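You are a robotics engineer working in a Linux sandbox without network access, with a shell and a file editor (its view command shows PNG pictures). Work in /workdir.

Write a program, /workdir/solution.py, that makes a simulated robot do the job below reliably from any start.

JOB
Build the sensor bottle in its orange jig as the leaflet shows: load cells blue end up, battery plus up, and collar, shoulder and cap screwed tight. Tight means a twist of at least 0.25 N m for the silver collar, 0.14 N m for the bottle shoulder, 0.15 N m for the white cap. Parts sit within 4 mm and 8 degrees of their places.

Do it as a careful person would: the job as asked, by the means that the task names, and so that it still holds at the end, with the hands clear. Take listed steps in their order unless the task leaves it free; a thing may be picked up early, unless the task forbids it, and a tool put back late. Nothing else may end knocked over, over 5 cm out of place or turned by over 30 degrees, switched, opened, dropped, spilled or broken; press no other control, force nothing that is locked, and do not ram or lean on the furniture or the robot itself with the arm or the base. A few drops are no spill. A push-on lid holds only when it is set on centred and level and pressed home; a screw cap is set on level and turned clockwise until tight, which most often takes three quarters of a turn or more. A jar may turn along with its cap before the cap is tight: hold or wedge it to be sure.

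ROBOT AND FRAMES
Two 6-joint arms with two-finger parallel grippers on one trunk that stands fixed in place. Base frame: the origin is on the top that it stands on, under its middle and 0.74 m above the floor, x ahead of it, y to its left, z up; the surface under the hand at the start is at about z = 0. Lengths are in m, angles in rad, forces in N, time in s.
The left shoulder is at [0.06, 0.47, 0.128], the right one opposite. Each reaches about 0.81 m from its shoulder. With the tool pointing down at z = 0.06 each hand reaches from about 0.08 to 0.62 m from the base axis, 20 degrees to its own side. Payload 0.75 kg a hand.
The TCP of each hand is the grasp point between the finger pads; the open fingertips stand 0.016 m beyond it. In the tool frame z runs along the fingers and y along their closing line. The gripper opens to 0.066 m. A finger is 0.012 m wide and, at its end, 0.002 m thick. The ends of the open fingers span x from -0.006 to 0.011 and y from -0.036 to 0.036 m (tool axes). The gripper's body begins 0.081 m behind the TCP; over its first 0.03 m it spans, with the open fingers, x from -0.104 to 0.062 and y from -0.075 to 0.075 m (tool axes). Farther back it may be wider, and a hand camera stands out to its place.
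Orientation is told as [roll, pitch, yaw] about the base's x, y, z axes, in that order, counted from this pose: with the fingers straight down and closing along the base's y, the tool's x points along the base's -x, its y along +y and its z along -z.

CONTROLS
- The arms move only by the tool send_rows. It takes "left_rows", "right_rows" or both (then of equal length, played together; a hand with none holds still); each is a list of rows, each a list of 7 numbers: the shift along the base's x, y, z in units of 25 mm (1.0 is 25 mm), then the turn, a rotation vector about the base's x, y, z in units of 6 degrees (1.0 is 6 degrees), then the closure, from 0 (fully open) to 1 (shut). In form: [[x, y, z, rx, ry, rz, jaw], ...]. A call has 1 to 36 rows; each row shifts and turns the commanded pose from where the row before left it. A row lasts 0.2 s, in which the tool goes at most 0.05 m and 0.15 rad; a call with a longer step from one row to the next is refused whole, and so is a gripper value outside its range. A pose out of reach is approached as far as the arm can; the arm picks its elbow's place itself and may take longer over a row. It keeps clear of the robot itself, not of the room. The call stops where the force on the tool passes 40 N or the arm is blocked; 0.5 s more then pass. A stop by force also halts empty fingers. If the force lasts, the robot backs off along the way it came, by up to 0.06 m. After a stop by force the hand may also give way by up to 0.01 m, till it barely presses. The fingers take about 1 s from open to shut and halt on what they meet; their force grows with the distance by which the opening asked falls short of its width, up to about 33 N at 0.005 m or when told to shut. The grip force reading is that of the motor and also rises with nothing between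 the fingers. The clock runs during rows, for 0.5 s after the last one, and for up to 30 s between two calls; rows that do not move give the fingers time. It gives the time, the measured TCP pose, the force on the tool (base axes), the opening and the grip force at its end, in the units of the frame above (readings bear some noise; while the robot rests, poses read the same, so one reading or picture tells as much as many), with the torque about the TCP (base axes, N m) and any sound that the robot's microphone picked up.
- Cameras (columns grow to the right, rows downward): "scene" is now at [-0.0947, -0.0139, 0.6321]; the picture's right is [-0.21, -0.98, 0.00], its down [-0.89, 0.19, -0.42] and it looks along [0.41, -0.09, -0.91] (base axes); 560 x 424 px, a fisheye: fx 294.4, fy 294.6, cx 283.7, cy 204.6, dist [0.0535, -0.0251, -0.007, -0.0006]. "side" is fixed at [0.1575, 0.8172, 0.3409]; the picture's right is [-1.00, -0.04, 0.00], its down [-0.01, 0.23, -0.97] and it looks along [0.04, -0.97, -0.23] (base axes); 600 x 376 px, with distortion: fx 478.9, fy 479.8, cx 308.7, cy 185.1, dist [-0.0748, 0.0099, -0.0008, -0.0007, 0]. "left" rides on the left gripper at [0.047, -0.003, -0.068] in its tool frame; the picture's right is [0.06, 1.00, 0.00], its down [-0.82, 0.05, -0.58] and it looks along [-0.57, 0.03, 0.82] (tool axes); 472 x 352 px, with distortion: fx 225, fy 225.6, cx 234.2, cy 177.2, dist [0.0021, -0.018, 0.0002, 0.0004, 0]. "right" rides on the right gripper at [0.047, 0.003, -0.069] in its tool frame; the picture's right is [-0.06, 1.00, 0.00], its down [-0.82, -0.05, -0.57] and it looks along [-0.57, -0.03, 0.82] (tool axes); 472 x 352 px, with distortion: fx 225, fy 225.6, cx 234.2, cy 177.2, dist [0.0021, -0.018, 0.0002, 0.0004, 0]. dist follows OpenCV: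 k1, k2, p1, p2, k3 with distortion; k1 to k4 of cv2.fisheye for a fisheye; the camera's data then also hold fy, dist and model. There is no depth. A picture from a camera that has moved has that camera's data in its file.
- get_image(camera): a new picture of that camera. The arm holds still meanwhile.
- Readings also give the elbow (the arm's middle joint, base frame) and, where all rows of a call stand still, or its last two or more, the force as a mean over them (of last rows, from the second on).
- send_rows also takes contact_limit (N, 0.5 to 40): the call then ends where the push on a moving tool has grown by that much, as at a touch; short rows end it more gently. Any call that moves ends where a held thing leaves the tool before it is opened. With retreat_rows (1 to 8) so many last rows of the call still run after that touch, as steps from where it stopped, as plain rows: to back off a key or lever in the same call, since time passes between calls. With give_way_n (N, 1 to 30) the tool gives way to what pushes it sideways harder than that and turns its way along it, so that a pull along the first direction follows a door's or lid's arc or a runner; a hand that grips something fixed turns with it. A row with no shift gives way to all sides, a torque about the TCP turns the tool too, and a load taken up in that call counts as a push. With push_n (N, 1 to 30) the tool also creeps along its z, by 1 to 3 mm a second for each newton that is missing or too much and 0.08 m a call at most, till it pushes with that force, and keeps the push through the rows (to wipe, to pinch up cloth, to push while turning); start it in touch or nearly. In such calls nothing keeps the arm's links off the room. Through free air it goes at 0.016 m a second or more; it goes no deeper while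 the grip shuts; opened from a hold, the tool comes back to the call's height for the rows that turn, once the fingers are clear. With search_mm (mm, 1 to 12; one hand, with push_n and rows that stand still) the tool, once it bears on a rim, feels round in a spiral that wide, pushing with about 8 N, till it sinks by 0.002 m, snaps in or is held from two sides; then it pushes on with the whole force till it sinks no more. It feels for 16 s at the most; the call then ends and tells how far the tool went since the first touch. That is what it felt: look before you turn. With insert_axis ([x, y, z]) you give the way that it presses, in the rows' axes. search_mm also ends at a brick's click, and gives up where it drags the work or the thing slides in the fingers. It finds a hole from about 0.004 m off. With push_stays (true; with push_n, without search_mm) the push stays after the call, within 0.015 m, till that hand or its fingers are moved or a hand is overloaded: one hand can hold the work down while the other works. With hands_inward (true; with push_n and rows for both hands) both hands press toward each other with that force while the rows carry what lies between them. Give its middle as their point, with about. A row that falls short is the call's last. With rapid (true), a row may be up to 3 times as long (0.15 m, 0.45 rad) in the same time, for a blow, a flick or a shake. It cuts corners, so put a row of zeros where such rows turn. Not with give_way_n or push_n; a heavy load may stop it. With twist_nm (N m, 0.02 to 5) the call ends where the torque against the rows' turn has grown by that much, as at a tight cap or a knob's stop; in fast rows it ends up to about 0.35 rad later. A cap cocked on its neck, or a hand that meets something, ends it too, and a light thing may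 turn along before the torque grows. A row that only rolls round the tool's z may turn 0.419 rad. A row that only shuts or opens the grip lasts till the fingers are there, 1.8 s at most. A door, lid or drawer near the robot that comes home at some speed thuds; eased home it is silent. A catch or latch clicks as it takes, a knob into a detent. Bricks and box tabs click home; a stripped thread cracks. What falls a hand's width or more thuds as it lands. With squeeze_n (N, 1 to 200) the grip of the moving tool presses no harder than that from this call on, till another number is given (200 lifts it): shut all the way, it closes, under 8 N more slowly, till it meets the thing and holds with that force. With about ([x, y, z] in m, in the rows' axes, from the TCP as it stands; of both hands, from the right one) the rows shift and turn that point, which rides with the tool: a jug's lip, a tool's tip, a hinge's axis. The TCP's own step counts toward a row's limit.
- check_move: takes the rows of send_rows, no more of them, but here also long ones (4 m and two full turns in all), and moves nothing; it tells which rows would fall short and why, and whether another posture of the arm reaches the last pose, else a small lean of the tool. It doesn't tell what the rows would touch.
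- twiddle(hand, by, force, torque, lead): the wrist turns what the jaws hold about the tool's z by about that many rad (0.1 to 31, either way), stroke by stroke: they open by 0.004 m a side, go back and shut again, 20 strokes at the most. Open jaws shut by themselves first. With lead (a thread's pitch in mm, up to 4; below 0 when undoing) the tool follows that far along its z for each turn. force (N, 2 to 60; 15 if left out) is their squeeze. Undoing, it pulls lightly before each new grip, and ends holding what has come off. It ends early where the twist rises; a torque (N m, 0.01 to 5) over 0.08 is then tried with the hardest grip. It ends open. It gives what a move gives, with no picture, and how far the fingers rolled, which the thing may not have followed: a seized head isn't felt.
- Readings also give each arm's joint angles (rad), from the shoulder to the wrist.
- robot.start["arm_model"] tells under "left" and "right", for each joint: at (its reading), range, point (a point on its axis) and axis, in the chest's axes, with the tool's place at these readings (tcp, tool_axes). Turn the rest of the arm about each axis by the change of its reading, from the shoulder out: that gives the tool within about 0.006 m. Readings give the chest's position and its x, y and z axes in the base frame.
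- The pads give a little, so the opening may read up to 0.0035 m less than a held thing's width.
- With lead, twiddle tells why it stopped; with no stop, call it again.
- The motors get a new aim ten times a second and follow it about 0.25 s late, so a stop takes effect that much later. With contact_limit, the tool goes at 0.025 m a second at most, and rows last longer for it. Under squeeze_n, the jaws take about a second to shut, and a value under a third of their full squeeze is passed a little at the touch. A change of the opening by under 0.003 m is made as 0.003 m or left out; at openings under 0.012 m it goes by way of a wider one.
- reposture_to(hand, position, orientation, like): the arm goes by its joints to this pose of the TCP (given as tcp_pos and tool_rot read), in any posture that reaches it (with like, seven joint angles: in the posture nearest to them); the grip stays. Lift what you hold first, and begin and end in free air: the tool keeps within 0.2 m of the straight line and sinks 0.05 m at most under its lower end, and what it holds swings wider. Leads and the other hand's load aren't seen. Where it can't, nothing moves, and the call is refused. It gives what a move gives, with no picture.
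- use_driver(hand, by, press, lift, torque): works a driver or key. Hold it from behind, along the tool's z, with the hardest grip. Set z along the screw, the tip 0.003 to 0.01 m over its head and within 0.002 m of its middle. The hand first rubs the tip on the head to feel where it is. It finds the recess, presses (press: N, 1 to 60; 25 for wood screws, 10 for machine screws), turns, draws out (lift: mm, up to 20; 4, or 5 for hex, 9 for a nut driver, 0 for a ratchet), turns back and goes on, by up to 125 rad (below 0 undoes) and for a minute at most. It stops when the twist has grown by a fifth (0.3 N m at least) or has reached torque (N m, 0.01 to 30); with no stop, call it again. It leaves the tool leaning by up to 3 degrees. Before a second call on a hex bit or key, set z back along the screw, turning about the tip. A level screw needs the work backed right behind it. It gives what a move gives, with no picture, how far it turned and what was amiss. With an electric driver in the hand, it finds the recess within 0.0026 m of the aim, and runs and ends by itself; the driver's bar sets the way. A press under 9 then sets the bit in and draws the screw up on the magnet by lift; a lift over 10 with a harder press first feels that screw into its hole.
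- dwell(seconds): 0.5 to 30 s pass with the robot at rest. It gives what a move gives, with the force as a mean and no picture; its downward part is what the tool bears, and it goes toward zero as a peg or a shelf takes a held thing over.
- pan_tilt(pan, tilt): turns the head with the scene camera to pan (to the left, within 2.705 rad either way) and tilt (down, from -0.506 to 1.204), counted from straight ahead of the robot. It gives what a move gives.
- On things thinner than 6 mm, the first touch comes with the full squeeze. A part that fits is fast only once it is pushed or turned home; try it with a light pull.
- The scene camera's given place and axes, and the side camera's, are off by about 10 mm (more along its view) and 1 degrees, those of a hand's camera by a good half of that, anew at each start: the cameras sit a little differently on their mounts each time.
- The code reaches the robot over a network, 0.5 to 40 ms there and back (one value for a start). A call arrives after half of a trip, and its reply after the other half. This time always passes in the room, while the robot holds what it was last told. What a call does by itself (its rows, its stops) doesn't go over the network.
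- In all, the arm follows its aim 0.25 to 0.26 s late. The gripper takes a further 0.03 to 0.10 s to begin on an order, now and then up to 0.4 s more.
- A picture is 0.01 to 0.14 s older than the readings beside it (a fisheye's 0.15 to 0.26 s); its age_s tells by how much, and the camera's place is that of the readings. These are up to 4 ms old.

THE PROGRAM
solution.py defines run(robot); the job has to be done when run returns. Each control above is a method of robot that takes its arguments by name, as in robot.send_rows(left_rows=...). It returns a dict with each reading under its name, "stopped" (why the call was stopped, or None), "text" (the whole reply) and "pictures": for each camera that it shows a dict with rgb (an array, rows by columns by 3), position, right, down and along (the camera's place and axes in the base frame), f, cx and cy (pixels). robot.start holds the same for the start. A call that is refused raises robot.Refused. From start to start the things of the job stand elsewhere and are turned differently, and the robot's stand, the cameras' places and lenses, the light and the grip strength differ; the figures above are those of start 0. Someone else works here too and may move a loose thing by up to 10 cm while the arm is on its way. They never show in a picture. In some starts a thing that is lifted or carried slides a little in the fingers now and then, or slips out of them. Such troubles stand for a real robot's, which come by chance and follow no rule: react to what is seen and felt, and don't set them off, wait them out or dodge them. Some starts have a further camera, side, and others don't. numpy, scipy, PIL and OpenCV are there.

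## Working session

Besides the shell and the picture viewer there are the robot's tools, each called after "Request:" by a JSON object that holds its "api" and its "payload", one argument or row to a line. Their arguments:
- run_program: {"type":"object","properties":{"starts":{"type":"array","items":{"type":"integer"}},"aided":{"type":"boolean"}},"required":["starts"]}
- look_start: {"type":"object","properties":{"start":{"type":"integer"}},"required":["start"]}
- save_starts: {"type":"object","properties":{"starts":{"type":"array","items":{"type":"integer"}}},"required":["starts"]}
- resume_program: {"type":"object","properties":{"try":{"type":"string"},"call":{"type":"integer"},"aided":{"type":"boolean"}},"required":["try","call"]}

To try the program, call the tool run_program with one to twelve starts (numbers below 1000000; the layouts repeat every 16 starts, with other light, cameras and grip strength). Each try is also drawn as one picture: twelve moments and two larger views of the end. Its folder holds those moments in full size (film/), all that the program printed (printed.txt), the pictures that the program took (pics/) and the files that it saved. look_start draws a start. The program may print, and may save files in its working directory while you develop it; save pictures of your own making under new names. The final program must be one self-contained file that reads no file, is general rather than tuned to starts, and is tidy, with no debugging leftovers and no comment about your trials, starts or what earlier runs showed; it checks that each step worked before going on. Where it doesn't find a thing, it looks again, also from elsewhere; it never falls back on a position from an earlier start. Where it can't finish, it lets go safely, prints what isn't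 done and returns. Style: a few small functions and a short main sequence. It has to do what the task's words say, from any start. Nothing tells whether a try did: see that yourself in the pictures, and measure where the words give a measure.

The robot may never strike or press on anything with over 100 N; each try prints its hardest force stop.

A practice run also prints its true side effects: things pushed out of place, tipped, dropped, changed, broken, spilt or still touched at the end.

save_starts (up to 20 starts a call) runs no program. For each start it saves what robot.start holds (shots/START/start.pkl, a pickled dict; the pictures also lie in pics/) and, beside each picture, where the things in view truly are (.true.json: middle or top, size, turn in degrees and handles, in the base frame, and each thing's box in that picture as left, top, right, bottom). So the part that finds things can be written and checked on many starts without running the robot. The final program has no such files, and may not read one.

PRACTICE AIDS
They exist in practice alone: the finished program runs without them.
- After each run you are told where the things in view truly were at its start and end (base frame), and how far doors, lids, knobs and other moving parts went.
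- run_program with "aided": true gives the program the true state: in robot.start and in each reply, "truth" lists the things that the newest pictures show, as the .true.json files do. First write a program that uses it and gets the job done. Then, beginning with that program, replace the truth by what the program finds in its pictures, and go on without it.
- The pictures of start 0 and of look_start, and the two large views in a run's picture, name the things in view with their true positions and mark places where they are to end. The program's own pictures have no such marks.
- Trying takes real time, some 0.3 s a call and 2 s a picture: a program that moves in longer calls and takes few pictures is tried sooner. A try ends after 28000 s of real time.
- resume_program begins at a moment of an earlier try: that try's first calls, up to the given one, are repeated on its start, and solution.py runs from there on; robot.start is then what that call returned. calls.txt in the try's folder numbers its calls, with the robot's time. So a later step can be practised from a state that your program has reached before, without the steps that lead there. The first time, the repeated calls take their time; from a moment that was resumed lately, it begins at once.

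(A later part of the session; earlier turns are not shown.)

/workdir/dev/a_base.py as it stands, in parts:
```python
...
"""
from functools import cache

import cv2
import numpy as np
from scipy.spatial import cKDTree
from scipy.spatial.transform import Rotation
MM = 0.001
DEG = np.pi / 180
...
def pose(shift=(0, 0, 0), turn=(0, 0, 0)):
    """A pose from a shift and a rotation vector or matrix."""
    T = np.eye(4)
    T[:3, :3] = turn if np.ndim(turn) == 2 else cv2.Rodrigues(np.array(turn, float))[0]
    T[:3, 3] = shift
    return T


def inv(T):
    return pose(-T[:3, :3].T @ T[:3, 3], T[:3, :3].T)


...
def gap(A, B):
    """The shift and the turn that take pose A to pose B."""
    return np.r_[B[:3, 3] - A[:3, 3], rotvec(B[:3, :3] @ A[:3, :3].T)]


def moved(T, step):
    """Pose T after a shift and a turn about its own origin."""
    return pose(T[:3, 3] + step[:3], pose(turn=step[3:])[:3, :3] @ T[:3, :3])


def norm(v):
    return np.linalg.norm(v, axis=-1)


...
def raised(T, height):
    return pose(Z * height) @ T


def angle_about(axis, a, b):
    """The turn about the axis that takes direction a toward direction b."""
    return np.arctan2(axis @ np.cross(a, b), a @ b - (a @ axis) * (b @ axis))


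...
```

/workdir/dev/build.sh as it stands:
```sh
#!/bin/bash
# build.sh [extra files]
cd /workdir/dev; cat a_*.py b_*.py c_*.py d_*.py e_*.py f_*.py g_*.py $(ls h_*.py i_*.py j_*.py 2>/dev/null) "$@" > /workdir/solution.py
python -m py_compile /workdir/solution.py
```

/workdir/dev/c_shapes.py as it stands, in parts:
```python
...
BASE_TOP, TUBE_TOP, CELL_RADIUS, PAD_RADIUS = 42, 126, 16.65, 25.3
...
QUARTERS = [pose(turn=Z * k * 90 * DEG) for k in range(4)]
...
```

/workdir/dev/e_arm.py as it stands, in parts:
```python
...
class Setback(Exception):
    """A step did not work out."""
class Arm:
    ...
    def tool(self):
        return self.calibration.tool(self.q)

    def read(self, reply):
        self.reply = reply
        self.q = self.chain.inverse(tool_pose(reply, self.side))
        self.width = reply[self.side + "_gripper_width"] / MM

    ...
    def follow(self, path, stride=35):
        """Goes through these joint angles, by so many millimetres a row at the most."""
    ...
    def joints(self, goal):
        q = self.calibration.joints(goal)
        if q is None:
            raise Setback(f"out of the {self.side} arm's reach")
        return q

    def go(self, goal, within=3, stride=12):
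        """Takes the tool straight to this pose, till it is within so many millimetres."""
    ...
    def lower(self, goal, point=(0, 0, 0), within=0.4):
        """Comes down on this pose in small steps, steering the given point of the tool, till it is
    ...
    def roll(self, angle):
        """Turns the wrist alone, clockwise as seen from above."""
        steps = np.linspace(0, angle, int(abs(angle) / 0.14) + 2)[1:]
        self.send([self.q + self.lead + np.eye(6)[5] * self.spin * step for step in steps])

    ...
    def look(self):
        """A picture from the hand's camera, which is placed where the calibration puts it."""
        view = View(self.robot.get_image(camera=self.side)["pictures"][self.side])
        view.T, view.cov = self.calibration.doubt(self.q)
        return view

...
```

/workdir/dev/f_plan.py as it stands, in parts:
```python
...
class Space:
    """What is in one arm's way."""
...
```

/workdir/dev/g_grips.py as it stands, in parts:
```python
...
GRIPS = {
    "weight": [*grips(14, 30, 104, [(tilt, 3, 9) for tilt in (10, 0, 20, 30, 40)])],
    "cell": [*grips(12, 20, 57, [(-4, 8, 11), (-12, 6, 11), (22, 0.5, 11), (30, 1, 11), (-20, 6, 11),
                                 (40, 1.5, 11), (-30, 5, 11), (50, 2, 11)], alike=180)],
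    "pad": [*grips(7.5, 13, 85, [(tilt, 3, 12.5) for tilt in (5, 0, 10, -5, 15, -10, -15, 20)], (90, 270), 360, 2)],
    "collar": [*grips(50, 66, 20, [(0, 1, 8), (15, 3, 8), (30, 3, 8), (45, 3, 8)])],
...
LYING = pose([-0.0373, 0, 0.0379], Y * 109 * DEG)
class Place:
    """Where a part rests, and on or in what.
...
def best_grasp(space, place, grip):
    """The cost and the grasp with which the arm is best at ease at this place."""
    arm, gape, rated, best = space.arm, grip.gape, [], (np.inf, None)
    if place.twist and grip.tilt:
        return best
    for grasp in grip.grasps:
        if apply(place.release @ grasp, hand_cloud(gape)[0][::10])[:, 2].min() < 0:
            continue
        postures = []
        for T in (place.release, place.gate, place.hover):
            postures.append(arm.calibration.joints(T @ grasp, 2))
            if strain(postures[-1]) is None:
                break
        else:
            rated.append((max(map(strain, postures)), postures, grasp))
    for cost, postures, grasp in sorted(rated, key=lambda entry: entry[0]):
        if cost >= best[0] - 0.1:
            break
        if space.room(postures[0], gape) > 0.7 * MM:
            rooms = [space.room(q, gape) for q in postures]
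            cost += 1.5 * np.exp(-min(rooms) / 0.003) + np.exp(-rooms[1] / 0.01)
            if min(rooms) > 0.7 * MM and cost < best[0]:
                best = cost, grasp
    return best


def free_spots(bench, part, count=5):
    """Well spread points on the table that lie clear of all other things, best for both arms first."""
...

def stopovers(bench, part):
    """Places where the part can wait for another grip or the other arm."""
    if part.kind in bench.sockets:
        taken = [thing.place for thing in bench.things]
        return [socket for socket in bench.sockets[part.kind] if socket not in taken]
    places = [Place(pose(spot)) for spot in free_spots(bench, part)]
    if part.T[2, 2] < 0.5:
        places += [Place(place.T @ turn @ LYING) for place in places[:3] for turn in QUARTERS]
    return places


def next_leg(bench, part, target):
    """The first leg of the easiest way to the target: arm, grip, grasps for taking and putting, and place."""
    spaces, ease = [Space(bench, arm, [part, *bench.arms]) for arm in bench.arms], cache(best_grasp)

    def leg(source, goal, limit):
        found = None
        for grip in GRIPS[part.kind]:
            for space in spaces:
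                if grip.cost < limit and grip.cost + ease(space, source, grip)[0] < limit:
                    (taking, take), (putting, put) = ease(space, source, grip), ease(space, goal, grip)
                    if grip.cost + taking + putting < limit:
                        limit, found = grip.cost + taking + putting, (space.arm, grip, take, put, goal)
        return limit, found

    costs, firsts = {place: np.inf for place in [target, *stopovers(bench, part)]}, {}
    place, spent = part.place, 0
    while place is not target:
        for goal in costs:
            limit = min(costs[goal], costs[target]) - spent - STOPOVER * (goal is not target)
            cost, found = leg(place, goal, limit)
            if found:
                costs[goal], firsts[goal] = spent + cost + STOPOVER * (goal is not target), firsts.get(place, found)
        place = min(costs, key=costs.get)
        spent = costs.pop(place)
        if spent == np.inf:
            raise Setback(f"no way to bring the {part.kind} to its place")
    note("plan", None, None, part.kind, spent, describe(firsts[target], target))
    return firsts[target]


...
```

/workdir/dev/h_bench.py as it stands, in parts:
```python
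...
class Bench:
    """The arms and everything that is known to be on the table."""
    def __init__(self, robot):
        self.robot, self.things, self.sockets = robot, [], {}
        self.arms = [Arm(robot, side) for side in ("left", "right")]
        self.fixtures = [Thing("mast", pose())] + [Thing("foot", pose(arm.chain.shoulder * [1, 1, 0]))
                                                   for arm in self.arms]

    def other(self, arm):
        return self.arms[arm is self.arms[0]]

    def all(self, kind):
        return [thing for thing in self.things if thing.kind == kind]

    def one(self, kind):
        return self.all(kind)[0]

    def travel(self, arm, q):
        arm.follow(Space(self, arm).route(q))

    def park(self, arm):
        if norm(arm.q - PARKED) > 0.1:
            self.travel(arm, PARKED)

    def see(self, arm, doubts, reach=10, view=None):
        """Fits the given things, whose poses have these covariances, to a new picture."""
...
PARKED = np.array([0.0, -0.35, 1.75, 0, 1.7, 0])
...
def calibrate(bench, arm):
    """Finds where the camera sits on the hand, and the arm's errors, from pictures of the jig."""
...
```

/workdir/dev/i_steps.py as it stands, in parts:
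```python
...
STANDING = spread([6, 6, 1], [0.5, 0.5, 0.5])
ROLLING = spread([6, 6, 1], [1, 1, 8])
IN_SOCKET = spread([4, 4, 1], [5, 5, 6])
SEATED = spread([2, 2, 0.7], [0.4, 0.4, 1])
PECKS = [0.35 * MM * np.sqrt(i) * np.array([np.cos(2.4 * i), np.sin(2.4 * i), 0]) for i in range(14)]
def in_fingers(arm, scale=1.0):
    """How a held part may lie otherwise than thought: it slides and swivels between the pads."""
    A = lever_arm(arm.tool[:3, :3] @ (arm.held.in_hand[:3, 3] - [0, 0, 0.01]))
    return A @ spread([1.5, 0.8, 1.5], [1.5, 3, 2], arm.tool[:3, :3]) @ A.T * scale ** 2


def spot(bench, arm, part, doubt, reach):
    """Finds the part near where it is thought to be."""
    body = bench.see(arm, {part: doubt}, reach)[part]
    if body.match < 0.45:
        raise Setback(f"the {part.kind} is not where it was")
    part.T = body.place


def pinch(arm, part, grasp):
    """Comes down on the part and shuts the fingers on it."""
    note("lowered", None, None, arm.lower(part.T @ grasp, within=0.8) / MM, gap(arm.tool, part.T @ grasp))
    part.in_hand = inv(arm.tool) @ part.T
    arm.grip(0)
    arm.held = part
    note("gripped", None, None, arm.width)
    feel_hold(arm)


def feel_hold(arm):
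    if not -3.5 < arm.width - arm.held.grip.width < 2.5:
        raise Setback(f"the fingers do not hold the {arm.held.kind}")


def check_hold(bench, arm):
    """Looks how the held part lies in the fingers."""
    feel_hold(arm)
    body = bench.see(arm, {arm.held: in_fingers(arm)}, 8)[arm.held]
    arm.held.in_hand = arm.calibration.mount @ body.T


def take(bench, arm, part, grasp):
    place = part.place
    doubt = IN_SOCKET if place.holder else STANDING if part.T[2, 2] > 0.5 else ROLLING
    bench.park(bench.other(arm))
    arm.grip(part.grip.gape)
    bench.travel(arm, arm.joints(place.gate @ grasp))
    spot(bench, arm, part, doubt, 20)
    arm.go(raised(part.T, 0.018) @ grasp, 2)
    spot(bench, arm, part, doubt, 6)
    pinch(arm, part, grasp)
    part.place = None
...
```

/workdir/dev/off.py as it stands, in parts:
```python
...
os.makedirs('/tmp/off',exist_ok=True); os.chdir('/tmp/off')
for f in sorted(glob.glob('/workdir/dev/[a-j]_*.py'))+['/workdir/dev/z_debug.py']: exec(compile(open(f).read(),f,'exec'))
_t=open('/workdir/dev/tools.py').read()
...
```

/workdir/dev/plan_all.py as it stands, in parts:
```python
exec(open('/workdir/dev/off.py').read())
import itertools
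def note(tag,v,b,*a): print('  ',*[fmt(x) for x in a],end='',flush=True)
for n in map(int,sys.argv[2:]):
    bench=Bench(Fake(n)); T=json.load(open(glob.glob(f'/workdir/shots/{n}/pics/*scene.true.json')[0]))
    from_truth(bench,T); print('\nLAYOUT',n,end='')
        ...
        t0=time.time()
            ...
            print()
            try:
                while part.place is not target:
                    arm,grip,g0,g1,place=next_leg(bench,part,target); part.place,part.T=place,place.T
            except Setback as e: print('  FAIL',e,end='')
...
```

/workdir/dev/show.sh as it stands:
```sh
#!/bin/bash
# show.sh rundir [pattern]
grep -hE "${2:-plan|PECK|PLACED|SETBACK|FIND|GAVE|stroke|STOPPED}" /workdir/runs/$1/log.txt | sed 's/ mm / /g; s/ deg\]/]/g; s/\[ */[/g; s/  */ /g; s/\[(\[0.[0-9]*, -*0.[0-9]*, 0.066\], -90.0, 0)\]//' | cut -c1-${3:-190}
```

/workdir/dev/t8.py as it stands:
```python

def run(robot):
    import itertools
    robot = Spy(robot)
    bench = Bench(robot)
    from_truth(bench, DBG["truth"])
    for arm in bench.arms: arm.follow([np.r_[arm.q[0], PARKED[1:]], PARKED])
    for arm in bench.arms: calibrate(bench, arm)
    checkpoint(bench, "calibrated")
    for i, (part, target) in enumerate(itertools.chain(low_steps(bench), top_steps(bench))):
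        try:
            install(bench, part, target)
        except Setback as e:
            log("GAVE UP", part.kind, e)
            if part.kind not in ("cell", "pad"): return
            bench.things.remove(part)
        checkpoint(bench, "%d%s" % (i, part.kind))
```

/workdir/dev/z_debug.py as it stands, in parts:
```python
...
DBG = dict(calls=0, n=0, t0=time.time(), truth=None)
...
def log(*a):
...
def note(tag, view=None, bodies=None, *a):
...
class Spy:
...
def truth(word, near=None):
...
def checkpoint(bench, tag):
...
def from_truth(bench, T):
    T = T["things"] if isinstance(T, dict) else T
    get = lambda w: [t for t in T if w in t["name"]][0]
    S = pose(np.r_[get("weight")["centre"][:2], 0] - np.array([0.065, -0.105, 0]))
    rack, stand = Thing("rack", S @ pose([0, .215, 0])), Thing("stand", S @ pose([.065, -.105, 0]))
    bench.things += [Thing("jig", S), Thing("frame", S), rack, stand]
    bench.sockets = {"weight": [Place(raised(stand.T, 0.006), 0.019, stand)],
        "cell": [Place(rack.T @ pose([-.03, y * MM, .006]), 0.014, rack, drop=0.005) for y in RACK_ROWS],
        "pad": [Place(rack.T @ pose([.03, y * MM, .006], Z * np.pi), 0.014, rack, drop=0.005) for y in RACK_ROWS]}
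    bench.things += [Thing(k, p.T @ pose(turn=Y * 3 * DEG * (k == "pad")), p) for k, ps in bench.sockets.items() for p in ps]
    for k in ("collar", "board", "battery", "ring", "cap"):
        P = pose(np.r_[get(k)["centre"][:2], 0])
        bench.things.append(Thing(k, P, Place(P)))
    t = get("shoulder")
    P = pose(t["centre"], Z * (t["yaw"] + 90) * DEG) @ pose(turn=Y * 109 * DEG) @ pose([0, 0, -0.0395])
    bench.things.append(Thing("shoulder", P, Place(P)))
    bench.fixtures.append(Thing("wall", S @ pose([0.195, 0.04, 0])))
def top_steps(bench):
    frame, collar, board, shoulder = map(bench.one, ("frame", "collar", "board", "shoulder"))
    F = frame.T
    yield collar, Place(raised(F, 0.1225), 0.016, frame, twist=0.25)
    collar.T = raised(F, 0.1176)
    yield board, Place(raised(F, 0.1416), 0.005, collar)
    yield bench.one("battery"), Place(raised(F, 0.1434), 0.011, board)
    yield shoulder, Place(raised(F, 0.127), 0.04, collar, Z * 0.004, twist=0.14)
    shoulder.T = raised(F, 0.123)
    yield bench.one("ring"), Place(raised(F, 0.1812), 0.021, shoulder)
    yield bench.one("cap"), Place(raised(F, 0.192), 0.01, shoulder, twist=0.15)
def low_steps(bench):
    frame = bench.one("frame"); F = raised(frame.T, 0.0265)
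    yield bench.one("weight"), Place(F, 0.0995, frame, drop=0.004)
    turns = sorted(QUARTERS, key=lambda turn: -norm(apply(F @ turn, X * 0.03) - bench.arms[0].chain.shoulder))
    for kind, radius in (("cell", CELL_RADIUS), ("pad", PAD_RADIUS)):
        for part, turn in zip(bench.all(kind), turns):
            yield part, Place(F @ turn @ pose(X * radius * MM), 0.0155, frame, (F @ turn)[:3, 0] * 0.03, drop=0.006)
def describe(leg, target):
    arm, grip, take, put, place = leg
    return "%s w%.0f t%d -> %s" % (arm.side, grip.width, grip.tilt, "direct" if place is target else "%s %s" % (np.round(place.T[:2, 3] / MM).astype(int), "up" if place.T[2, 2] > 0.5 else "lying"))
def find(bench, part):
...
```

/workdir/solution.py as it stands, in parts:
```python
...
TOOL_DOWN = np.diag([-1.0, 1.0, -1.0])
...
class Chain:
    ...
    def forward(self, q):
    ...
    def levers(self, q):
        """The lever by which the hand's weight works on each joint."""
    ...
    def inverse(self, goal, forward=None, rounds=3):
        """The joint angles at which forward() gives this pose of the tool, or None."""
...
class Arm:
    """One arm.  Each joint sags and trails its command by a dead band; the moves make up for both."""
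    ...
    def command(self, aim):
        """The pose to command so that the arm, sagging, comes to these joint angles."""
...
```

View /tmp/m.png

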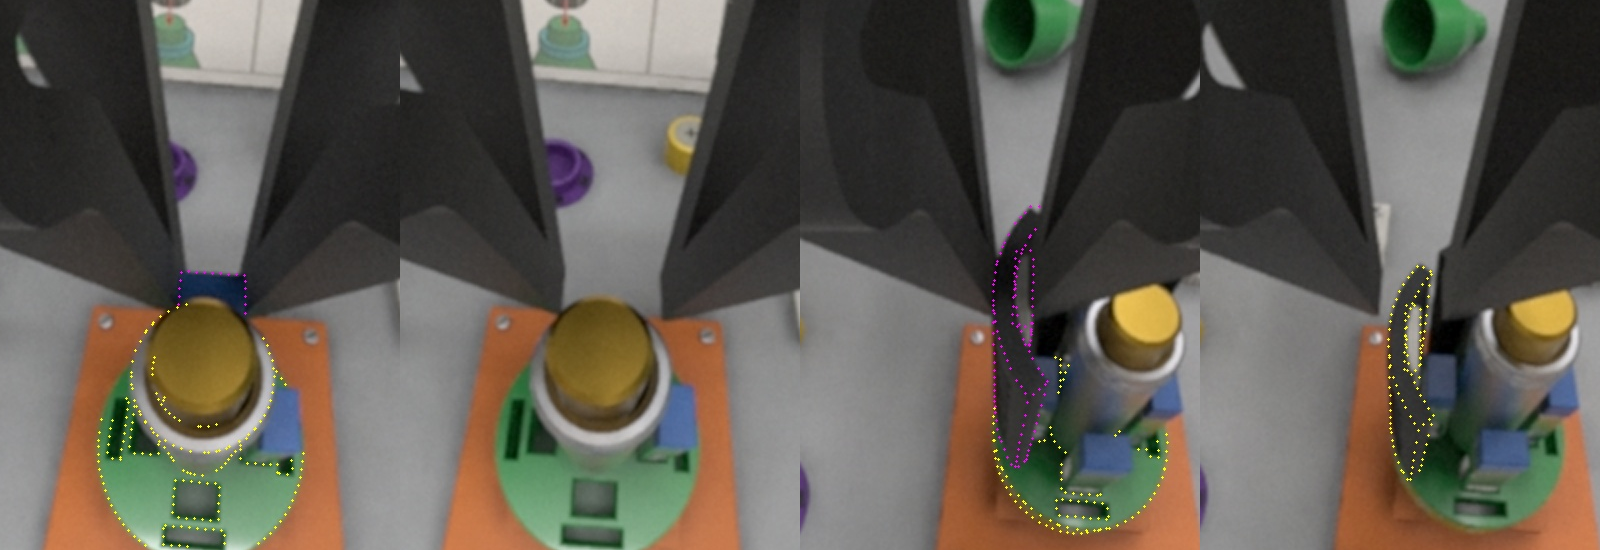

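```bash
cd /workdir/dev; python - <<'E'
s=open('g_grips.py').read()
i=s.index('def stopovers(')
s=s[:i]+'''def stopovers(bench, part):
    """Places where the part can wait for another grip or the other arm."""
    if part.kind in bench.slots:
        return bench.free_slots(part.kind)
    places = [Place(pose(spot)) for spot in free_spots(bench, part)]
    if part.T[2, 2] < 0.5:
        places += [Place(place.T @ turn @ LYING) for place in places[:3] for turn in QUARTERS]
    return places


Leg = namedtuple("Leg", "arm grip take put place")


class Planner:
    """Finds out how one part is best moved."""

    STOPOVER = 1.5

    def __init__(self, bench, part):
        self.bench, self.part, self.ease = bench, part, cache(best_grasp)
        self.spaces = [Space(bench, arm, [part, *bench.arms]) for arm in bench.arms]

    def leg(self, source, goal, limit):
        """The cost and the best leg from one place to another, if there is one that costs less than the limit."""
        found = None
        for grip, space in product(GRIPS[self.part.kind], self.spaces):
            if grip.cost < limit and grip.cost + self.ease(space, source, grip)[0] < limit:
                (taking, take), (putting, put) = self.ease(space, source, grip), self.ease(space, goal, grip)
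                if grip.cost + taking + putting < limit:
                    limit, found = grip.cost + taking + putting, Leg(space.arm, grip, take, put, goal)
        return limit, found

    def first_leg(self, target):
        """The first leg of the easiest way to the target."""
        costs, firsts = {place: np.inf for place in [target, *stopovers(self.bench, self.part)]}, {}
        place, spent = self.part.place, 0
        while place is not target:
            for goal in costs:
                before = spent + self.STOPOVER * (goal is not target)
                cost, leg = self.leg(place, goal, min(costs[goal], costs[target]) - before)
                if leg:
                    costs[goal], firsts[goal] = before + cost, firsts.get(place, leg)
            place = min(costs, key=costs.get)
            spent = costs.pop(place)
            if spent == np.inf:
                raise Setback(f"no way to bring the {self.part.kind} to its place")
        note("plan", None, None, self.part.kind, spent, describe(firsts[target], target))
        return firsts[target]


def next_pair(bench, kind):
    """Pairs the waiting parts of this kind with the free slots.  Returns the most awkward pair."""
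    slots = bench.free_slots(kind)
    parts = [part for part in bench.all(kind) if part.place not in bench.slots[kind]]
    planners = [Planner(bench, part) for part in parts]
    costs = np.array([[planner.leg(planner.part.place, slot, 8)[0] for slot in slots] for planner in planners])
    row, column = max(zip(*linear_sum_assignment(costs)), key=costs.__getitem__)
    return parts[row], slots[column]
'''
s=s.replace("if place.twist and grip.tilt:","if place.twist and abs(grip.tilt) > 50:")
open('g_grips.py','w').write(s)
s=open('a_base.py').read()
s=s.replace("from functools import cache\n","from collections import namedtuple\nfrom functools import cache\nfrom itertools import product\n").replace("from scipy.spatial import cKDTree","from scipy.optimize import linear_sum_assignment\nfrom scipy.spatial import cKDTree")
open('a_base.py','w').write(s)
s=open('h_bench.py').read()
s=s.replace("self.robot, self.things, self.sockets = robot, [], {}","self.robot, self.things, self.slots = robot, [], {}")
s=s.replace('''    def travel(self''','''    def free_slots(self, kind):
        return [slot for slot in self.slots[kind] if all(part.place is not slot for part in self.things)]

    def travel(self''')
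open('h_bench.py','w').write(s)
s=open('i_steps.py').read()
i=s.index('def spot(')
s=s[:i]+'''def spot(bench, arm, part, doubt, reach):
    """Finds the part near where it is thought to be."""
    body = bench.see(arm, {part: doubt}, reach)[part]
    if body.match < 0.45:
        raise Setback(f"the {part.kind} is not where it was")
    part.T = body.place


def pinch(arm, part, grasp):
    """Comes down on the part and shuts the fingers on it."""
    note("lowered", None, None, arm.lower(part.T @ grasp, within=0.8) / MM, gap(arm.tool, part.T @ grasp))
    part.in_hand = inv(arm.tool) @ part.T
    arm.grip(0)
    arm.held = part
    note("gripped", None, None, arm.width)
    feel_hold(arm)


def feel_hold(arm):
    if not -3.5 < arm.width - arm.held.grip.width < 2.5:
        raise Setback(f"the fingers do not hold the {arm.held.kind}")


def back_out(arm, place):
    """Lifts the hand from a place and takes it out by the gate."""
    start = arm.tool
    for T in (place.hover, place.gate)[norm((place.gate - place.hover)[:2, 3]) < MM:]:
        arm.go(pose(T[:3, 3] - place.T[:3, 3]) @ start, 4)


def take(bench, arm, part, grasp):
    place = part.place
    doubt = IN_SOCKET if place.holder else STANDING if part.T[2, 2] > 0.5 else ROLLING
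    bench.park(bench.other(arm))
    arm.grip(part.grip.gape)
    bench.travel(arm, arm.joints(place.gate @ grasp))
    spot(bench, arm, part, doubt, 20)
    arm.go(raised(part.T, 0.018) @ grasp, 2)
    spot(bench, arm, part, doubt, 6)
    pinch(arm, part, grasp)
    part.place = None
    back_out(arm, place)
    feel_hold(arm)


def line_up(bench, arm, place, scale=0.5):
    """Looks at the held part and its holder together.  Returns the pose that the part is to take."""
    part, holder = arm.held, place.holder
    feel_hold(arm)
    doubts = {holder: SEATED} if holder else {}
    bodies = bench.see(arm, {**doubts, part: in_fingers(arm, scale)}, 4 + round(4 * scale))
    part.in_hand = arm.calibration.mount @ bodies[part].T
    return bodies[holder].place @ inv(holder.T) @ place.T if holder else place.T


def put(bench, arm, place):
    """Sets the held part into its place.  Where it meets the rim, it is tried again a little aside."""
    part = arm.held
    bench.travel(arm, arm.joints(place.gate @ inv(part.in_hand)))
    line_up(bench, arm, place, 1)
    for offset in PECKS:
        arm.go(raised(place.hover, 0.003) @ inv(part.in_hand), 2)
        seat = line_up(bench, arm, place)
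        goal, foot = seat @ pose(offset) @ inv(part.in_hand), part.in_hand[:3, 3]
        arm.lower(raised(goal, place.depth + MM), foot)
        note("mouth", None, None, gap(seat, arm.tool @ part.in_hand))
        floor = place.drop or -4 * MM
        height = floor + arm.lower(raised(goal, floor), foot, 1.5)
        note("PECK", None, None, part.kind, "height %.1f" % (height / MM), gap(seat, arm.tool @ part.in_hand), arm.reply[arm.side + "_force"])
        if height < place.drop + 3 * MM:
            seen = gap(line_up(bench, arm, place), arm.tool @ part.in_hand)
            note("BOTTOM", None, None, seen)
            if seen[2] < place.drop + 4 * MM:
                return
    raise Setback(f"the {part.kind} does not go into its place")


def let_go(arm, place):
    part, arm.held = arm.held, None
    arm.go(raised(arm.tool, 0.0005), 0.4)
    arm.grip(part.grip.gape)
    back_out(arm, place)


def check_seat(bench, arm, part, place):
    """Looks whether the part rests in its place."""
    part.T = place.T
    spot(bench, arm, part, IN_SOCKET, 8)
    miss = gap(place.T, part.T)
    note("PLACED", None, None, part.kind, miss, truth(part.kind, place.T[:3, 3] + Z * 0.03), truth("frame"))
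    part.T, part.place = place.T, place


def carry(bench, part, leg):
    part.grip = leg.grip
    take(bench, leg.arm, part, leg.take)
    part.in_hand = part.in_hand @ leg.take @ inv(leg.put)
    put(bench, leg.arm, leg.place)
    let_go(leg.arm, leg.place)
    check_seat(bench, leg.arm, part, leg.place)


def recover(bench, part):
    for arm in bench.arms:
        if arm.held:
            arm.held = None
            arm.grip(max(part.grip.gape, arm.width + 5))
        if norm(arm.q - PARKED) > 0.1:
            arm.go(raised(arm.tool, 0.02), 4)
            arm.look()
            bench.park(arm)
    find(bench, part)


def install(bench, part, target):
    """Brings the part to its place, by as many legs and tries as it takes."""
    setbacks = 0
    while part.place is not target:
        try:
            carry(bench, part, Planner(bench, part).first_leg(target))
        except Setback as setback:
            note("SETBACK", None, None, setback)
            setbacks += 1
            if setbacks > 2:
                raise
            recover(bench, part)
    if target.twist:
        tighten(bench, part)


# ---------------------------------------------------------------- screwing

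def turn_stroke(arm, needed, twists):
    """Turns the held part clockwise as far as the wrist goes.  Returns whether it has become tight.

    The twist readings are added to the list; their median is the friction of wrist and thread.
    """
    start, extra = len(twists), 0
    while arm.spin * (arm.q[5] + arm.lead[5]) < 2.75:
        arm.roll(3 * DEG if len(twists) < start + 2 or extra > 0.08 else 10 * DEG)
        feel_hold(arm)
        twists.append(arm.twist)
        extra = twists[-1] - np.median([0.12] * 5 + twists)
        if min(twists[-2:]) - np.median([0.12] * 5 + twists) > needed + 0.05:
            return True
    return False


def tighten(bench, part):
    """Screws the part down stroke by stroke, each with a fresh and centred grip."""
    place, part.grip, twists = part.place, GRIPS[part.kind][0], []
    eases = {space.arm: best_grasp(space, place, part.grip) for space in Planner(bench, part).spaces}
    arm = min(eases, key=lambda arm: eases[arm][0] + 0.3 * (norm(arm.q - PARKED) < 0.1))
    bench.park(bench.other(arm))
    arm.grip(part.grip.gape)
    for _ in range(8):
        q = arm.joints(raised(part.T, 0.02) @ part.grip.grasps[0])
        bench.travel(arm, np.r_[q[:5], -2.7 * arm.spin])
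        spot(bench, arm, part, SEATED, 6)
        part.T = pose(part.T[:3, 3])
        pinch(arm, part, pose(turn=Z * angle_about(Z, Y, arm.tool[:3, 1])) @ part.grip.grasps[0])
        n = len(twists)
        tight = turn_stroke(arm, place.twist, twists)
        note("stroke", None, None, part.kind, np.round(np.array(twists[n:]) * 100).astype(int), part.T[:3, 3] / MM, arm.tool[:3, 3] / MM)
        let_go(arm, Place(part.T, 0))
        if tight:
            spot(bench, arm, part, SEATED, 6)
            note("TIGHT", None, None, part.kind, part.T[:3, 3] / MM, truth(part.kind), truth("frame"))
            part.T = pose(np.r_[place.T[:2, 3], part.T[2, 3]])
            return
    raise Setback(f"the {part.kind} does not get tight")
'''
open('i_steps.py','w').write(s)
s=open('z_debug.py').read()
s=s.replace("    bench.sockets = {","    sockets = bench.sockets = {").replace("in bench.sockets.items()","in sockets.items()")
i,j=s.index('def low_steps('),s.index('def describe(')
s=s[:i]+'''def low_steps(bench):
    frame = bench.one("frame"); F = raised(frame.T, 0.0265)
    if not bench.slots:
        bench.slots = {"weight": [Place(F, 0.0995, frame, drop=0.006)]}
        for kind, radius in (("cell", CELL_RADIUS), ("pad", PAD_RADIUS)):
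            bench.slots[kind] = [Place(F @ turn @ pose(X * radius * MM), 0.0155, frame, (F @ turn)[:3, 0] * 0.03, drop=0.005) for turn in QUARTERS]
    for kind in bench.slots:
        while bench.free_slots(kind):
            yield next_pair(bench, kind)
'''+s[j:]
s=s.replace("    collar.T = raised(F, 0.1176)\n","").replace("    shoulder.T = raised(F, 0.123)\n","")
s=s.replace("    yield bench.one(\"ring\"), Place(raised(F, 0.1812), 0.021, shoulder)\n    yield bench.one(\"cap\"), Place(raised(F, 0.192)","    yield bench.one(\"ring\"), Place(raised(shoulder.T, 0.0582), 0.021, shoulder)\n    yield bench.one(\"cap\"), Place(raised(shoulder.T, 0.069)")
open('z_debug.py','w').write(s)
s=open('plan_all.py').read().replace("arm,grip,g0,g1,place=next_leg(bench,part,target)","place=Planner(bench,part).first_leg(target).place"); open('plan_all.py','w').write(s)
s=open('t8.py').read().replace('''            if part.kind not in ("cell", "pad"): return
            bench.things.remove(part)
''','''            return
'''); open('t8.py','w').write(s)
E
cat > t9.py <<'E'

def run(robot):
    robot = Spy(robot)
    bench = Bench(robot)
    from_truth(bench, DBG["truth"])
    for arm in bench.arms: arm.follow([np.r_[arm.q[0], PARKED[1:]], PARKED])
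    for arm in bench.arms: calibrate(bench, arm)
    checkpoint(bench, "calibrated")
    for part, target in (top_steps if bench.one("jig").T[0, 3] < 0.3 else low_steps)(bench):
        try:
            install(bench, part, target)
        except Setback as e:
            log("GAVE UP", part.kind, e)
            return
        checkpoint(bench, part.kind + str(DBG["calls"]))
E
sed -i 's/plan|PECK|PLACED/plan|PECK|BOTTOM|TIGHT|PLACED/' show.sh; ./build.sh z_debug.py t9.py
```

```text
(no output)
```

Request:
{"api": "run_program", "payload": {
  "starts": [2,3],
  "aided": true
}}

```text
start 2: the program crashed; ended at 101 s after 38 calls; force stops 0; side effects: sb collar is still touched; picture: runs/036_start2/film.png
truly, at the start (base frame, m): load cell middle [0.225, 0.378, 0.038], turned 0.0 degrees; black grip pad middle [0.281, 0.378, 0.051], turned 180.0 degrees; load cell middle [0.225, 0.323, 0.038], turned 0.0 degrees; black grip pad middle [0.281, 0.322, 0.051], turned 180.0 degrees; load cell middle [0.225, 0.268, 0.038], turned 0.0 degrees; black grip pad middle [0.281, 0.268, 0.051], turned 180.0 degrees; load cell middle [0.225, 0.213, 0.038], turned 0.0 degrees; black grip pad middle [0.281, 0.212, 0.051], turned 180.0 degrees; brass weight middle [0.32, -0.025, 0.062], turned -90.0 degrees; purple sensor board middle [0.089, -0.09, 0.007], turned -52.0 degrees; yellow battery middle [0.294, -0.14, 0.011], turned -60.0 degrees; teal light ring middle [0.237, -0.089, 0.005], turned 83.0 degrees; silver collar middle [0.129, 0.051, 0.015], turned -132.0 degrees; bottle shoulder middle [0.159, -0.324, 0.025], turned -63.0 degrees; white cap middle [0.452, -0.103, 0.009], turned 63.0 degrees; oscilloscope time knob middle [0.504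, -0.486, 0.115], turned to 0.0 degrees (shut 0.0, open 270.0)
truly, at the end (base frame, m): load cell middle [0.225, 0.378, 0.038], turned 0.0 degrees; black grip pad middle [0.281, 0.378, 0.051], turned 180.0 degrees; load cell middle [0.225, 0.323, 0.038], turned 0.0 degrees; black grip pad middle [0.281, 0.322, 0.051], turned 180.0 degrees; load cell middle [0.225, 0.268, 0.038], turned 0.0 degrees; black grip pad middle [0.281, 0.268, 0.051], turned 180.0 degrees; load cell middle [0.225, 0.213, 0.038], turned 0.0 degrees; black grip pad middle [0.281, 0.212, 0.051], turned 180.0 degrees; brass weight middle [0.32, -0.025, 0.062], turned -90.0 degrees; purple sensor board middle [0.089, -0.09, 0.007], turned -52.0 degrees; yellow battery middle [0.294, -0.14, 0.011], turned -60.0 degrees; teal light ring middle [0.237, -0.089, 0.005], turned 83.0 degrees; silver collar middle [0.13, 0.051, 0.015], turned -132.0 degrees; bottle shoulder middle [0.159, -0.324, 0.025], turned -63.0 degrees; white cap middle [0.452, -0.103, 0.009], turned 63.0 degrees; bottle frame middle [0.255, 0.08, 0.066], turned -90.0 degrees
truly, parts that move: oscilloscope time knob turns from 0 (shut) to 270 (open) degrees: 0 at the start, 0 to 0 on the way, 0 at the end
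Traceback (most recent call last):
  File "solution.py", line 1446, in run
    install(bench, part, target)
    ~~~~~~~^^^^^^^^^^^^^^^^^^^^^
  File "solution.py", line 1244, in install
    carry(bench, part, Planner(bench, part).first_leg(target))
    ~~~~~^^^^^^^^^^^^^^^^^^^^^^^^^^^^^^^^^^^^^^^^^^^^^^^^^^^^^
  File "solution.py", line 1220, in carry
    take(bench, leg.arm, part, leg.take)
    ~~~~^^^^^^^^^^^^^^^^^^^^^^^^^^^^^^^^
  File "solution.py", line 1166, in take
    back_out(arm, place)
    ~~~~~~~~^^^^^^^^^^^^
  File "solution.py", line 1151, in back_out
    for T in (place.hover, place.gate)[norm((place.gate - place.hover)[:2, 3]) < MM:]:
             ~~~~~~~~~~~~~~~~~~~~~~~~~^^^^^^^^^^^^^^^^^^^^^^^^^^^^^^^^^^^^^^^^^^^^^^^
TypeError: slice indices must be integers or None or have an __index__ method

start 3: the program crashed; ended at 101 s after 38 calls; force stops 0; side effects: sb weight is still touched; picture: runs/036_start3/film.png
truly, at the start (base frame, m): load cell middle [0.275, 0.177, 0.038], turned 0.0 degrees; black grip pad middle [0.331, 0.177, 0.051], turned 180.0 degrees; load cell middle [0.275, 0.122, 0.038], turned 0.0 degrees; black grip pad middle [0.331, 0.122, 0.051], turned 180.0 degrees; load cell middle [0.275, 0.067, 0.038], turned 0.0 degrees; black grip pad middle [0.331, 0.067, 0.051], turned 180.0 degrees; load cell middle [0.275, 0.012, 0.038], turned 0.0 degrees; black grip pad middle [0.331, 0.012, 0.051], turned 180.0 degrees; brass weight middle [0.37, -0.225, 0.062], turned -90.0 degrees; purple sensor board middle [0.154, -0.132, 0.007], turned -48.0 degrees; yellow battery middle [0.431, -0.204, 0.011], turned -153.0 degrees; teal light ring middle [0.254, -0.551, 0.005], turned -116.0 degrees; silver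 collar middle [0.425, -0.053, 0.015], turned -146.0 degrees; bottle shoulder middle [0.263, -0.436, 0.025], turned -138.0 degrees; white cap middle [0.272, -0.231, 0.009], turned 132.0 degrees; bottle frame middle [0.305, -0.12, 0.066], turned -90.0 degrees
truly, at the end (base frame, m): load cell middle [0.275, 0.177, 0.038], turned 0.0 degrees; black grip pad middle [0.331, 0.177, 0.051], turned 180.0 degrees; load cell middle [0.275, 0.122, 0.038], turned 0.0 degrees; black grip pad middle [0.331, 0.122, 0.051], turned 180.0 degrees; load cell middle [0.275, 0.067, 0.038], turned 0.0 degrees; black grip pad middle [0.331, 0.067, 0.051], turned 180.0 degrees; load cell middle [0.275, 0.012, 0.038], turned 0.0 degrees; black grip pad middle [0.331, 0.012, 0.051], turned 180.0 degrees; brass weight middle [0.37, -0.225, 0.062], turned -90.0 degrees; purple sensor board middle [0.154, -0.132, 0.007], turned -48.0 degrees; yellow battery middle [0.431, -0.204, 0.011], turned -153.0 degrees; teal light ring middle [0.254, -0.551, 0.005], turned -116.0 degrees; silver collar middle [0.425, -0.053, 0.015], turned -146.0 degrees; bottle shoulder middle [0.263, -0.436, 0.025], turned -138.0 degrees; white cap middle [0.272, -0.231, 0.009], turned 132.0 degrees; bottle frame middle [0.305, -0.12, 0.066], turned -90.0 degrees
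truly, parts that move: oscilloscope scale knob turns from 0 (shut) to 270 (open) degrees: 0 at the start, 0 to 0 on the way, 0 at the end
Traceback (most recent call last):
  File "solution.py", line 1446, in run
    install(bench, part, target)
    ~~~~~~~^^^^^^^^^^^^^^^^^^^^^
  File "solution.py", line 1244, in install
    carry(bench, part, Planner(bench, part).first_leg(target))
    ~~~~~^^^^^^^^^^^^^^^^^^^^^^^^^^^^^^^^^^^^^^^^^^^^^^^^^^^^^
  File "solution.py", line 1220, in carry
    take(bench, leg.arm, part, leg.take)
    ~~~~^^^^^^^^^^^^^^^^^^^^^^^^^^^^^^^^
  File "solution.py", line 1166, in take
    back_out(arm, place)
    ~~~~~~~~^^^^^^^^^^^^
  File "solution.py", line 1151, in back_out
    for T in (place.hover, place.gate)[norm((place.gate - place.hover)[:2, 3]) < MM:]:
             ~~~~~~~~~~~~~~~~~~~~~~~~~^^^^^^^^^^^^^^^^^^^^^^^^^^^^^^^^^^^^^^^^^^^^^^^
TypeError: slice indices must be integers or None or have an __index__ method
```

```bash
cd /workdir; dev/show.sh 036_start2; echo; dev/show.sh 036_start3
```

```text
 25 plan collar 0.13 left w50 t0 -> direct

 25 plan weight 0.32 right w14 t10 -> direct
```

```bash
cd /workdir/dev; python - <<'E'
s=open('i_steps.py').read()
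s=s.replace('''    for T in (place.hover, place.gate)[norm((place.gate - place.hover)[:2, 3]) < MM:]:
''','''    for T in (place.hover, place.gate) if place.holder else (place.gate,):
''')
open('i_steps.py','w').write(s)
E
cat > dry.py <<'E'
"""python dry.py layout  - runs /workdir/solution.py against a crude kinematic mock (no vision)."""
import sys, os, pickle, json, glob, numpy as np
os.makedirs('/tmp/dry', exist_ok=True); os.chdir('/tmp/dry')
G = {'__name__': 'sol'}; exec(compile(open('/workdir/solution.py').read(), 'solution.py', 'exec'), G); globals().update({k: v for k, v in G.items() if k[:2] != '__'})
n = int(sys.argv[1])
class Mock:
    class Refused(Exception): pass
    def __init__(s):
        s.start = pickle.load(open(f'/workdir/shots/{n}/start.pkl', 'rb'))
        s.start['truth'] = json.load(open(glob.glob(f'/workdir/shots/{n}/pics/*scene.true.json')[0]))
        s.r = dict(s.start); s.r['stopped'] = None; s.arm = {k: Arm(s, k) for k in ('left', 'right')}
        s.cmd = {k: a.command(a.q) for k, a in s.arm.items()}; s.turned = 0; s.width = 0
    def send_rows(s, squeeze_n=None, **kw):
        for k, a in s.arm.items():
            rows = kw.get(k + '_rows')
            if not rows: continue
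            assert 1 <= len(rows) <= 36
            for row in rows:
                step = np.array(row[:6]) * Arm.ROW
                assert norm(step[:3]) <= 0.05 and norm(step[3:]) <= 0.15, step
                s.cmd[k] = moved(s.cmd[k], step)
                c = a.chain.inverse(s.cmd[k]); aim = c.copy()
                for _ in range(4): aim = c - a.SAG * a.chain.levers(aim)
                q = np.clip(a.q, aim - a.BAND, aim + a.BAND)
                s.turned = s.turned + abs(q[5] - a.q[5]) if row[6] == 1 and norm(q[:5] - a.q[:5]) < 0.01 else s.turned
                a.q = q
            T = a.chain.forward(a.q)
            s.r[k + '_tcp_pos'] = T[:3, 3]; s.r[k + '_tool_rot'] = Rotation.from_matrix(T[:3, :3] @ TOOL_DOWN).as_euler('xyz')
            s.r[k + '_gripper_width'] = (s.width if row[6] == 1 else 66 * (1 - row[6])) * MM
            s.r[k + '_wrist_torque'] = [0, 0, 0.12 + max(0, s.turned - 7)]
            if s.turned > 7.2 and row[6] < 1: s.turned = 0
        return dict(s.r)
    def get_image(s, camera): return {**s.r, 'truth': s.start['truth']}
    def pan_tilt(s, **kw): return dict(s.r)
robot = Mock()
def fake_fit(view, bodies, reach=12):
    for b in bodies: b.match, b.count = 1.0, 100
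G['fit'] = fake_fit; G['overlay'] = lambda *a: np.zeros((4, 4, 3), np.uint8)
if 'keep' not in sys.argv: G['calibrate'] = lambda bench, arm: None
_pinch = G['pinch']
def pinch(arm, part, grasp):
    robot.width = part.grip.width; _pinch(arm, part, grasp)
G['pinch'] = pinch
G['run'](robot); print('dry run ended', G.get('DBG', {}).get('calls'))
E
./build.sh z_debug.py t9.py; cd ..; time python dev/dry.py 2; grep -E "plan|SETB|GAVE" /tmp/dry/log.txt;  python dev/dry.py 3; grep -E "plan|SETB|GAVE" /tmp/dry/log.txt
```

```text
dry run ended 539
   2 plan collar 0.13 left w50 t0 -> direct
 130 plan board 1.58 left w31 t0 -> direct
 168 plan battery 0.69 right w24 t20 -> direct
 213 plan shoulder 2.48 right w26 t74 -> [140 -40] up
 252 plan shoulder 0.10 left w26 t0 -> direct
 376 plan ring 1.21 left w42 t10 -> direct
 416 plan cap 1.62 right w34 t30 -> direct
dry run ended 478
   2 plan weight 0.32 right w14 t10 -> direct
  55 plan cell 2.96 left w12 t22 -> [ 305 -103] up
  94 plan cell 0.80 right w12 t-12 -> direct
 142 plan cell 0.69 right w12 t22 -> direct
 183 plan cell 0.66 left w12 t22 -> direct
 222 plan cell 0.49 right w12 t-4 -> direct
 267 plan pad 6.09 left w8 t20 -> [ 280 -120] up
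 305 plan pad 2.08 right w8 t5 -> direct
 351 plan pad 2.50 left w8 t20 -> direct
 389 plan pad 1.48 right w8 t15 -> direct
 436 plan pad 1.12 right w8 t5 -> direct
real	0m31.912s
user	0m31.495s
sys	0m0.230s
```

Request:
{"api": "run_program", "payload": {
  "starts": [2,3],
  "aided": true
}}

```text
start 2: the program ran to its end; ended at 551 s after 460 calls; force stops 0; side effects: none; picture: runs/037_start2/film.png
truly, at the start (base frame, m): load cell middle [0.225, 0.378, 0.038], turned 0.0 degrees; black grip pad middle [0.281, 0.378, 0.051], turned 180.0 degrees; load cell middle [0.225, 0.323, 0.038], turned 0.0 degrees; black grip pad middle [0.281, 0.322, 0.051], turned 180.0 degrees; load cell middle [0.225, 0.268, 0.038], turned 0.0 degrees; black grip pad middle [0.281, 0.268, 0.051], turned 180.0 degrees; load cell middle [0.225, 0.213, 0.038], turned 0.0 degrees; black grip pad middle [0.281, 0.212, 0.051], turned 180.0 degrees; brass weight middle [0.32, -0.025, 0.062], turned -90.0 degrees; purple sensor board middle [0.089, -0.09, 0.007], turned -52.0 degrees; yellow battery middle [0.294, -0.14, 0.011], turned -60.0 degrees; teal light ring middle [0.237, -0.089, 0.005], turned 83.0 degrees; silver collar middle [0.129, 0.051, 0.015], turned -132.0 degrees; bottle shoulder middle [0.159, -0.324, 0.025], turned -63.0 degrees; white cap middle [0.452, -0.103, 0.009], turned 63.0 degrees; oscilloscope time knob middle [0.504, -0.486, 0.115], turned to 0.0 degrees (shut 0.0, open 270.0)
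truly, at the end (base frame, m): load cell middle [0.225, 0.378, 0.038], turned 0.0 degrees; black grip pad middle [0.281, 0.378, 0.051], turned 180.0 degrees; load cell middle [0.225, 0.323, 0.038], turned 0.0 degrees; black grip pad middle [0.281, 0.322, 0.051], turned 180.0 degrees; load cell middle [0.225, 0.268, 0.038], turned 0.0 degrees; black grip pad middle [0.281, 0.268, 0.051], turned 180.0 degrees; load cell middle [0.225, 0.213, 0.038], turned 0.0 degrees; black grip pad middle [0.281, 0.212, 0.051], turned 180.0 degrees; brass weight middle [0.32, -0.025, 0.062], turned -90.0 degrees; purple sensor board middle [0.255, 0.081, 0.147], turned 24.0 degrees; yellow battery middle [0.255, 0.081, 0.153], turned -75.0 degrees; teal light ring middle [0.237, -0.089, 0.005], turned 83.0 degrees; silver collar middle [0.255, 0.08, 0.132], turned -117.0 degrees; bottle shoulder middle [0.138, -0.034, 0.04], turned 16.0 degrees; white cap middle [0.452, -0.103, 0.009], turned 63.0 degrees; bottle frame middle [0.255, 0.08, 0.066], turned -90.0 degrees
truly, parts that move: oscilloscope time knob turns from 0 (shut) to 270 (open) degrees: 0 at the start, 0 to 0 on the way, 0 at the end; oscilloscope scale knob turns from 0 (shut) to 270 (open) degrees: 0 at the start, 0 to 0 on the way, 0 at the end; oscilloscope level knob turns from 0 (shut) to 270 (open) degrees: 0 at the start, 0 to 0 on the way, 0 at the end

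start 3: the program ran to its end; ended at 211 s after 134 calls; force stops 0; side effects: none; picture: runs/037_start3/film.png
truly, at the start (base frame, m): load cell middle [0.275, 0.177, 0.038], turned 0.0 degrees; black grip pad middle [0.331, 0.177, 0.051], turned 180.0 degrees; load cell middle [0.275, 0.122, 0.038], turned 0.0 degrees; black grip pad middle [0.331, 0.122, 0.051], turned 180.0 degrees; load cell middle [0.275, 0.067, 0.038], turned 0.0 degrees; black grip pad middle [0.331, 0.067, 0.051], turned 180.0 degrees; load cell middle [0.275, 0.012, 0.038], turned 0.0 degrees; black grip pad middle [0.331, 0.012, 0.051], turned 180.0 degrees; brass weight middle [0.37, -0.225, 0.062], turned -90.0 degrees; purple sensor board middle [0.154, -0.132, 0.007], turned -48.0 degrees; yellow battery middle [0.431, -0.204, 0.011], turned -153.0 degrees; teal light ring middle [0.254, -0.551, 0.005], turned -116.0 degrees; silver collar middle [0.425, -0.053, 0.015], turned -146.0 degrees; bottle shoulder middle [0.263, -0.436, 0.025], turned -138.0 degrees; white cap middle [0.272, -0.231, 0.009], turned 132.0 degrees; bottle frame middle [0.305, -0.12, 0.066], turned -90.0 degrees
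truly, at the end (base frame, m): load cell middle [0.275, 0.177, 0.038], turned 0.0 degrees; black grip pad middle [0.331, 0.177, 0.051], turned 180.0 degrees; load cell middle [0.304, -0.103, 0.058], turned -90.0 degrees; black grip pad middle [0.331, 0.122, 0.051], turned 180.0 degrees; load cell middle [0.275, 0.067, 0.038], turned 0.0 degrees; black grip pad middle [0.331, 0.067, 0.051], turned 180.0 degrees; load cell middle [0.275, 0.012, 0.038], turned 0.0 degrees; black grip pad middle [0.331, 0.012, 0.051], turned 180.0 degrees; brass weight middle [0.305, -0.12, 0.082], turned -71.0 degrees; purple sensor board middle [0.154, -0.132, 0.007], turned -48.0 degrees; yellow battery middle [0.431, -0.204, 0.011], turned -153.0 degrees; teal light ring middle [0.254, -0.551, 0.005], turned -116.0 degrees; silver collar middle [0.425, -0.053, 0.015], turned -146.0 degrees; bottle shoulder middle [0.263, -0.436, 0.025], turned -138.0 degrees; white cap middle [0.272, -0.231, 0.009], turned 132.0 degrees; oscilloscope scale knob middle [0.559, -0.645, 0.115], turned to 0.0 degrees (shut 0.0, open 270.0)
truly, parts that move: oscilloscope scale knob turns from 0 (shut) to 270 (open) degrees: 0 at the start, 0 to 0 on the way, 0 at the end
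```

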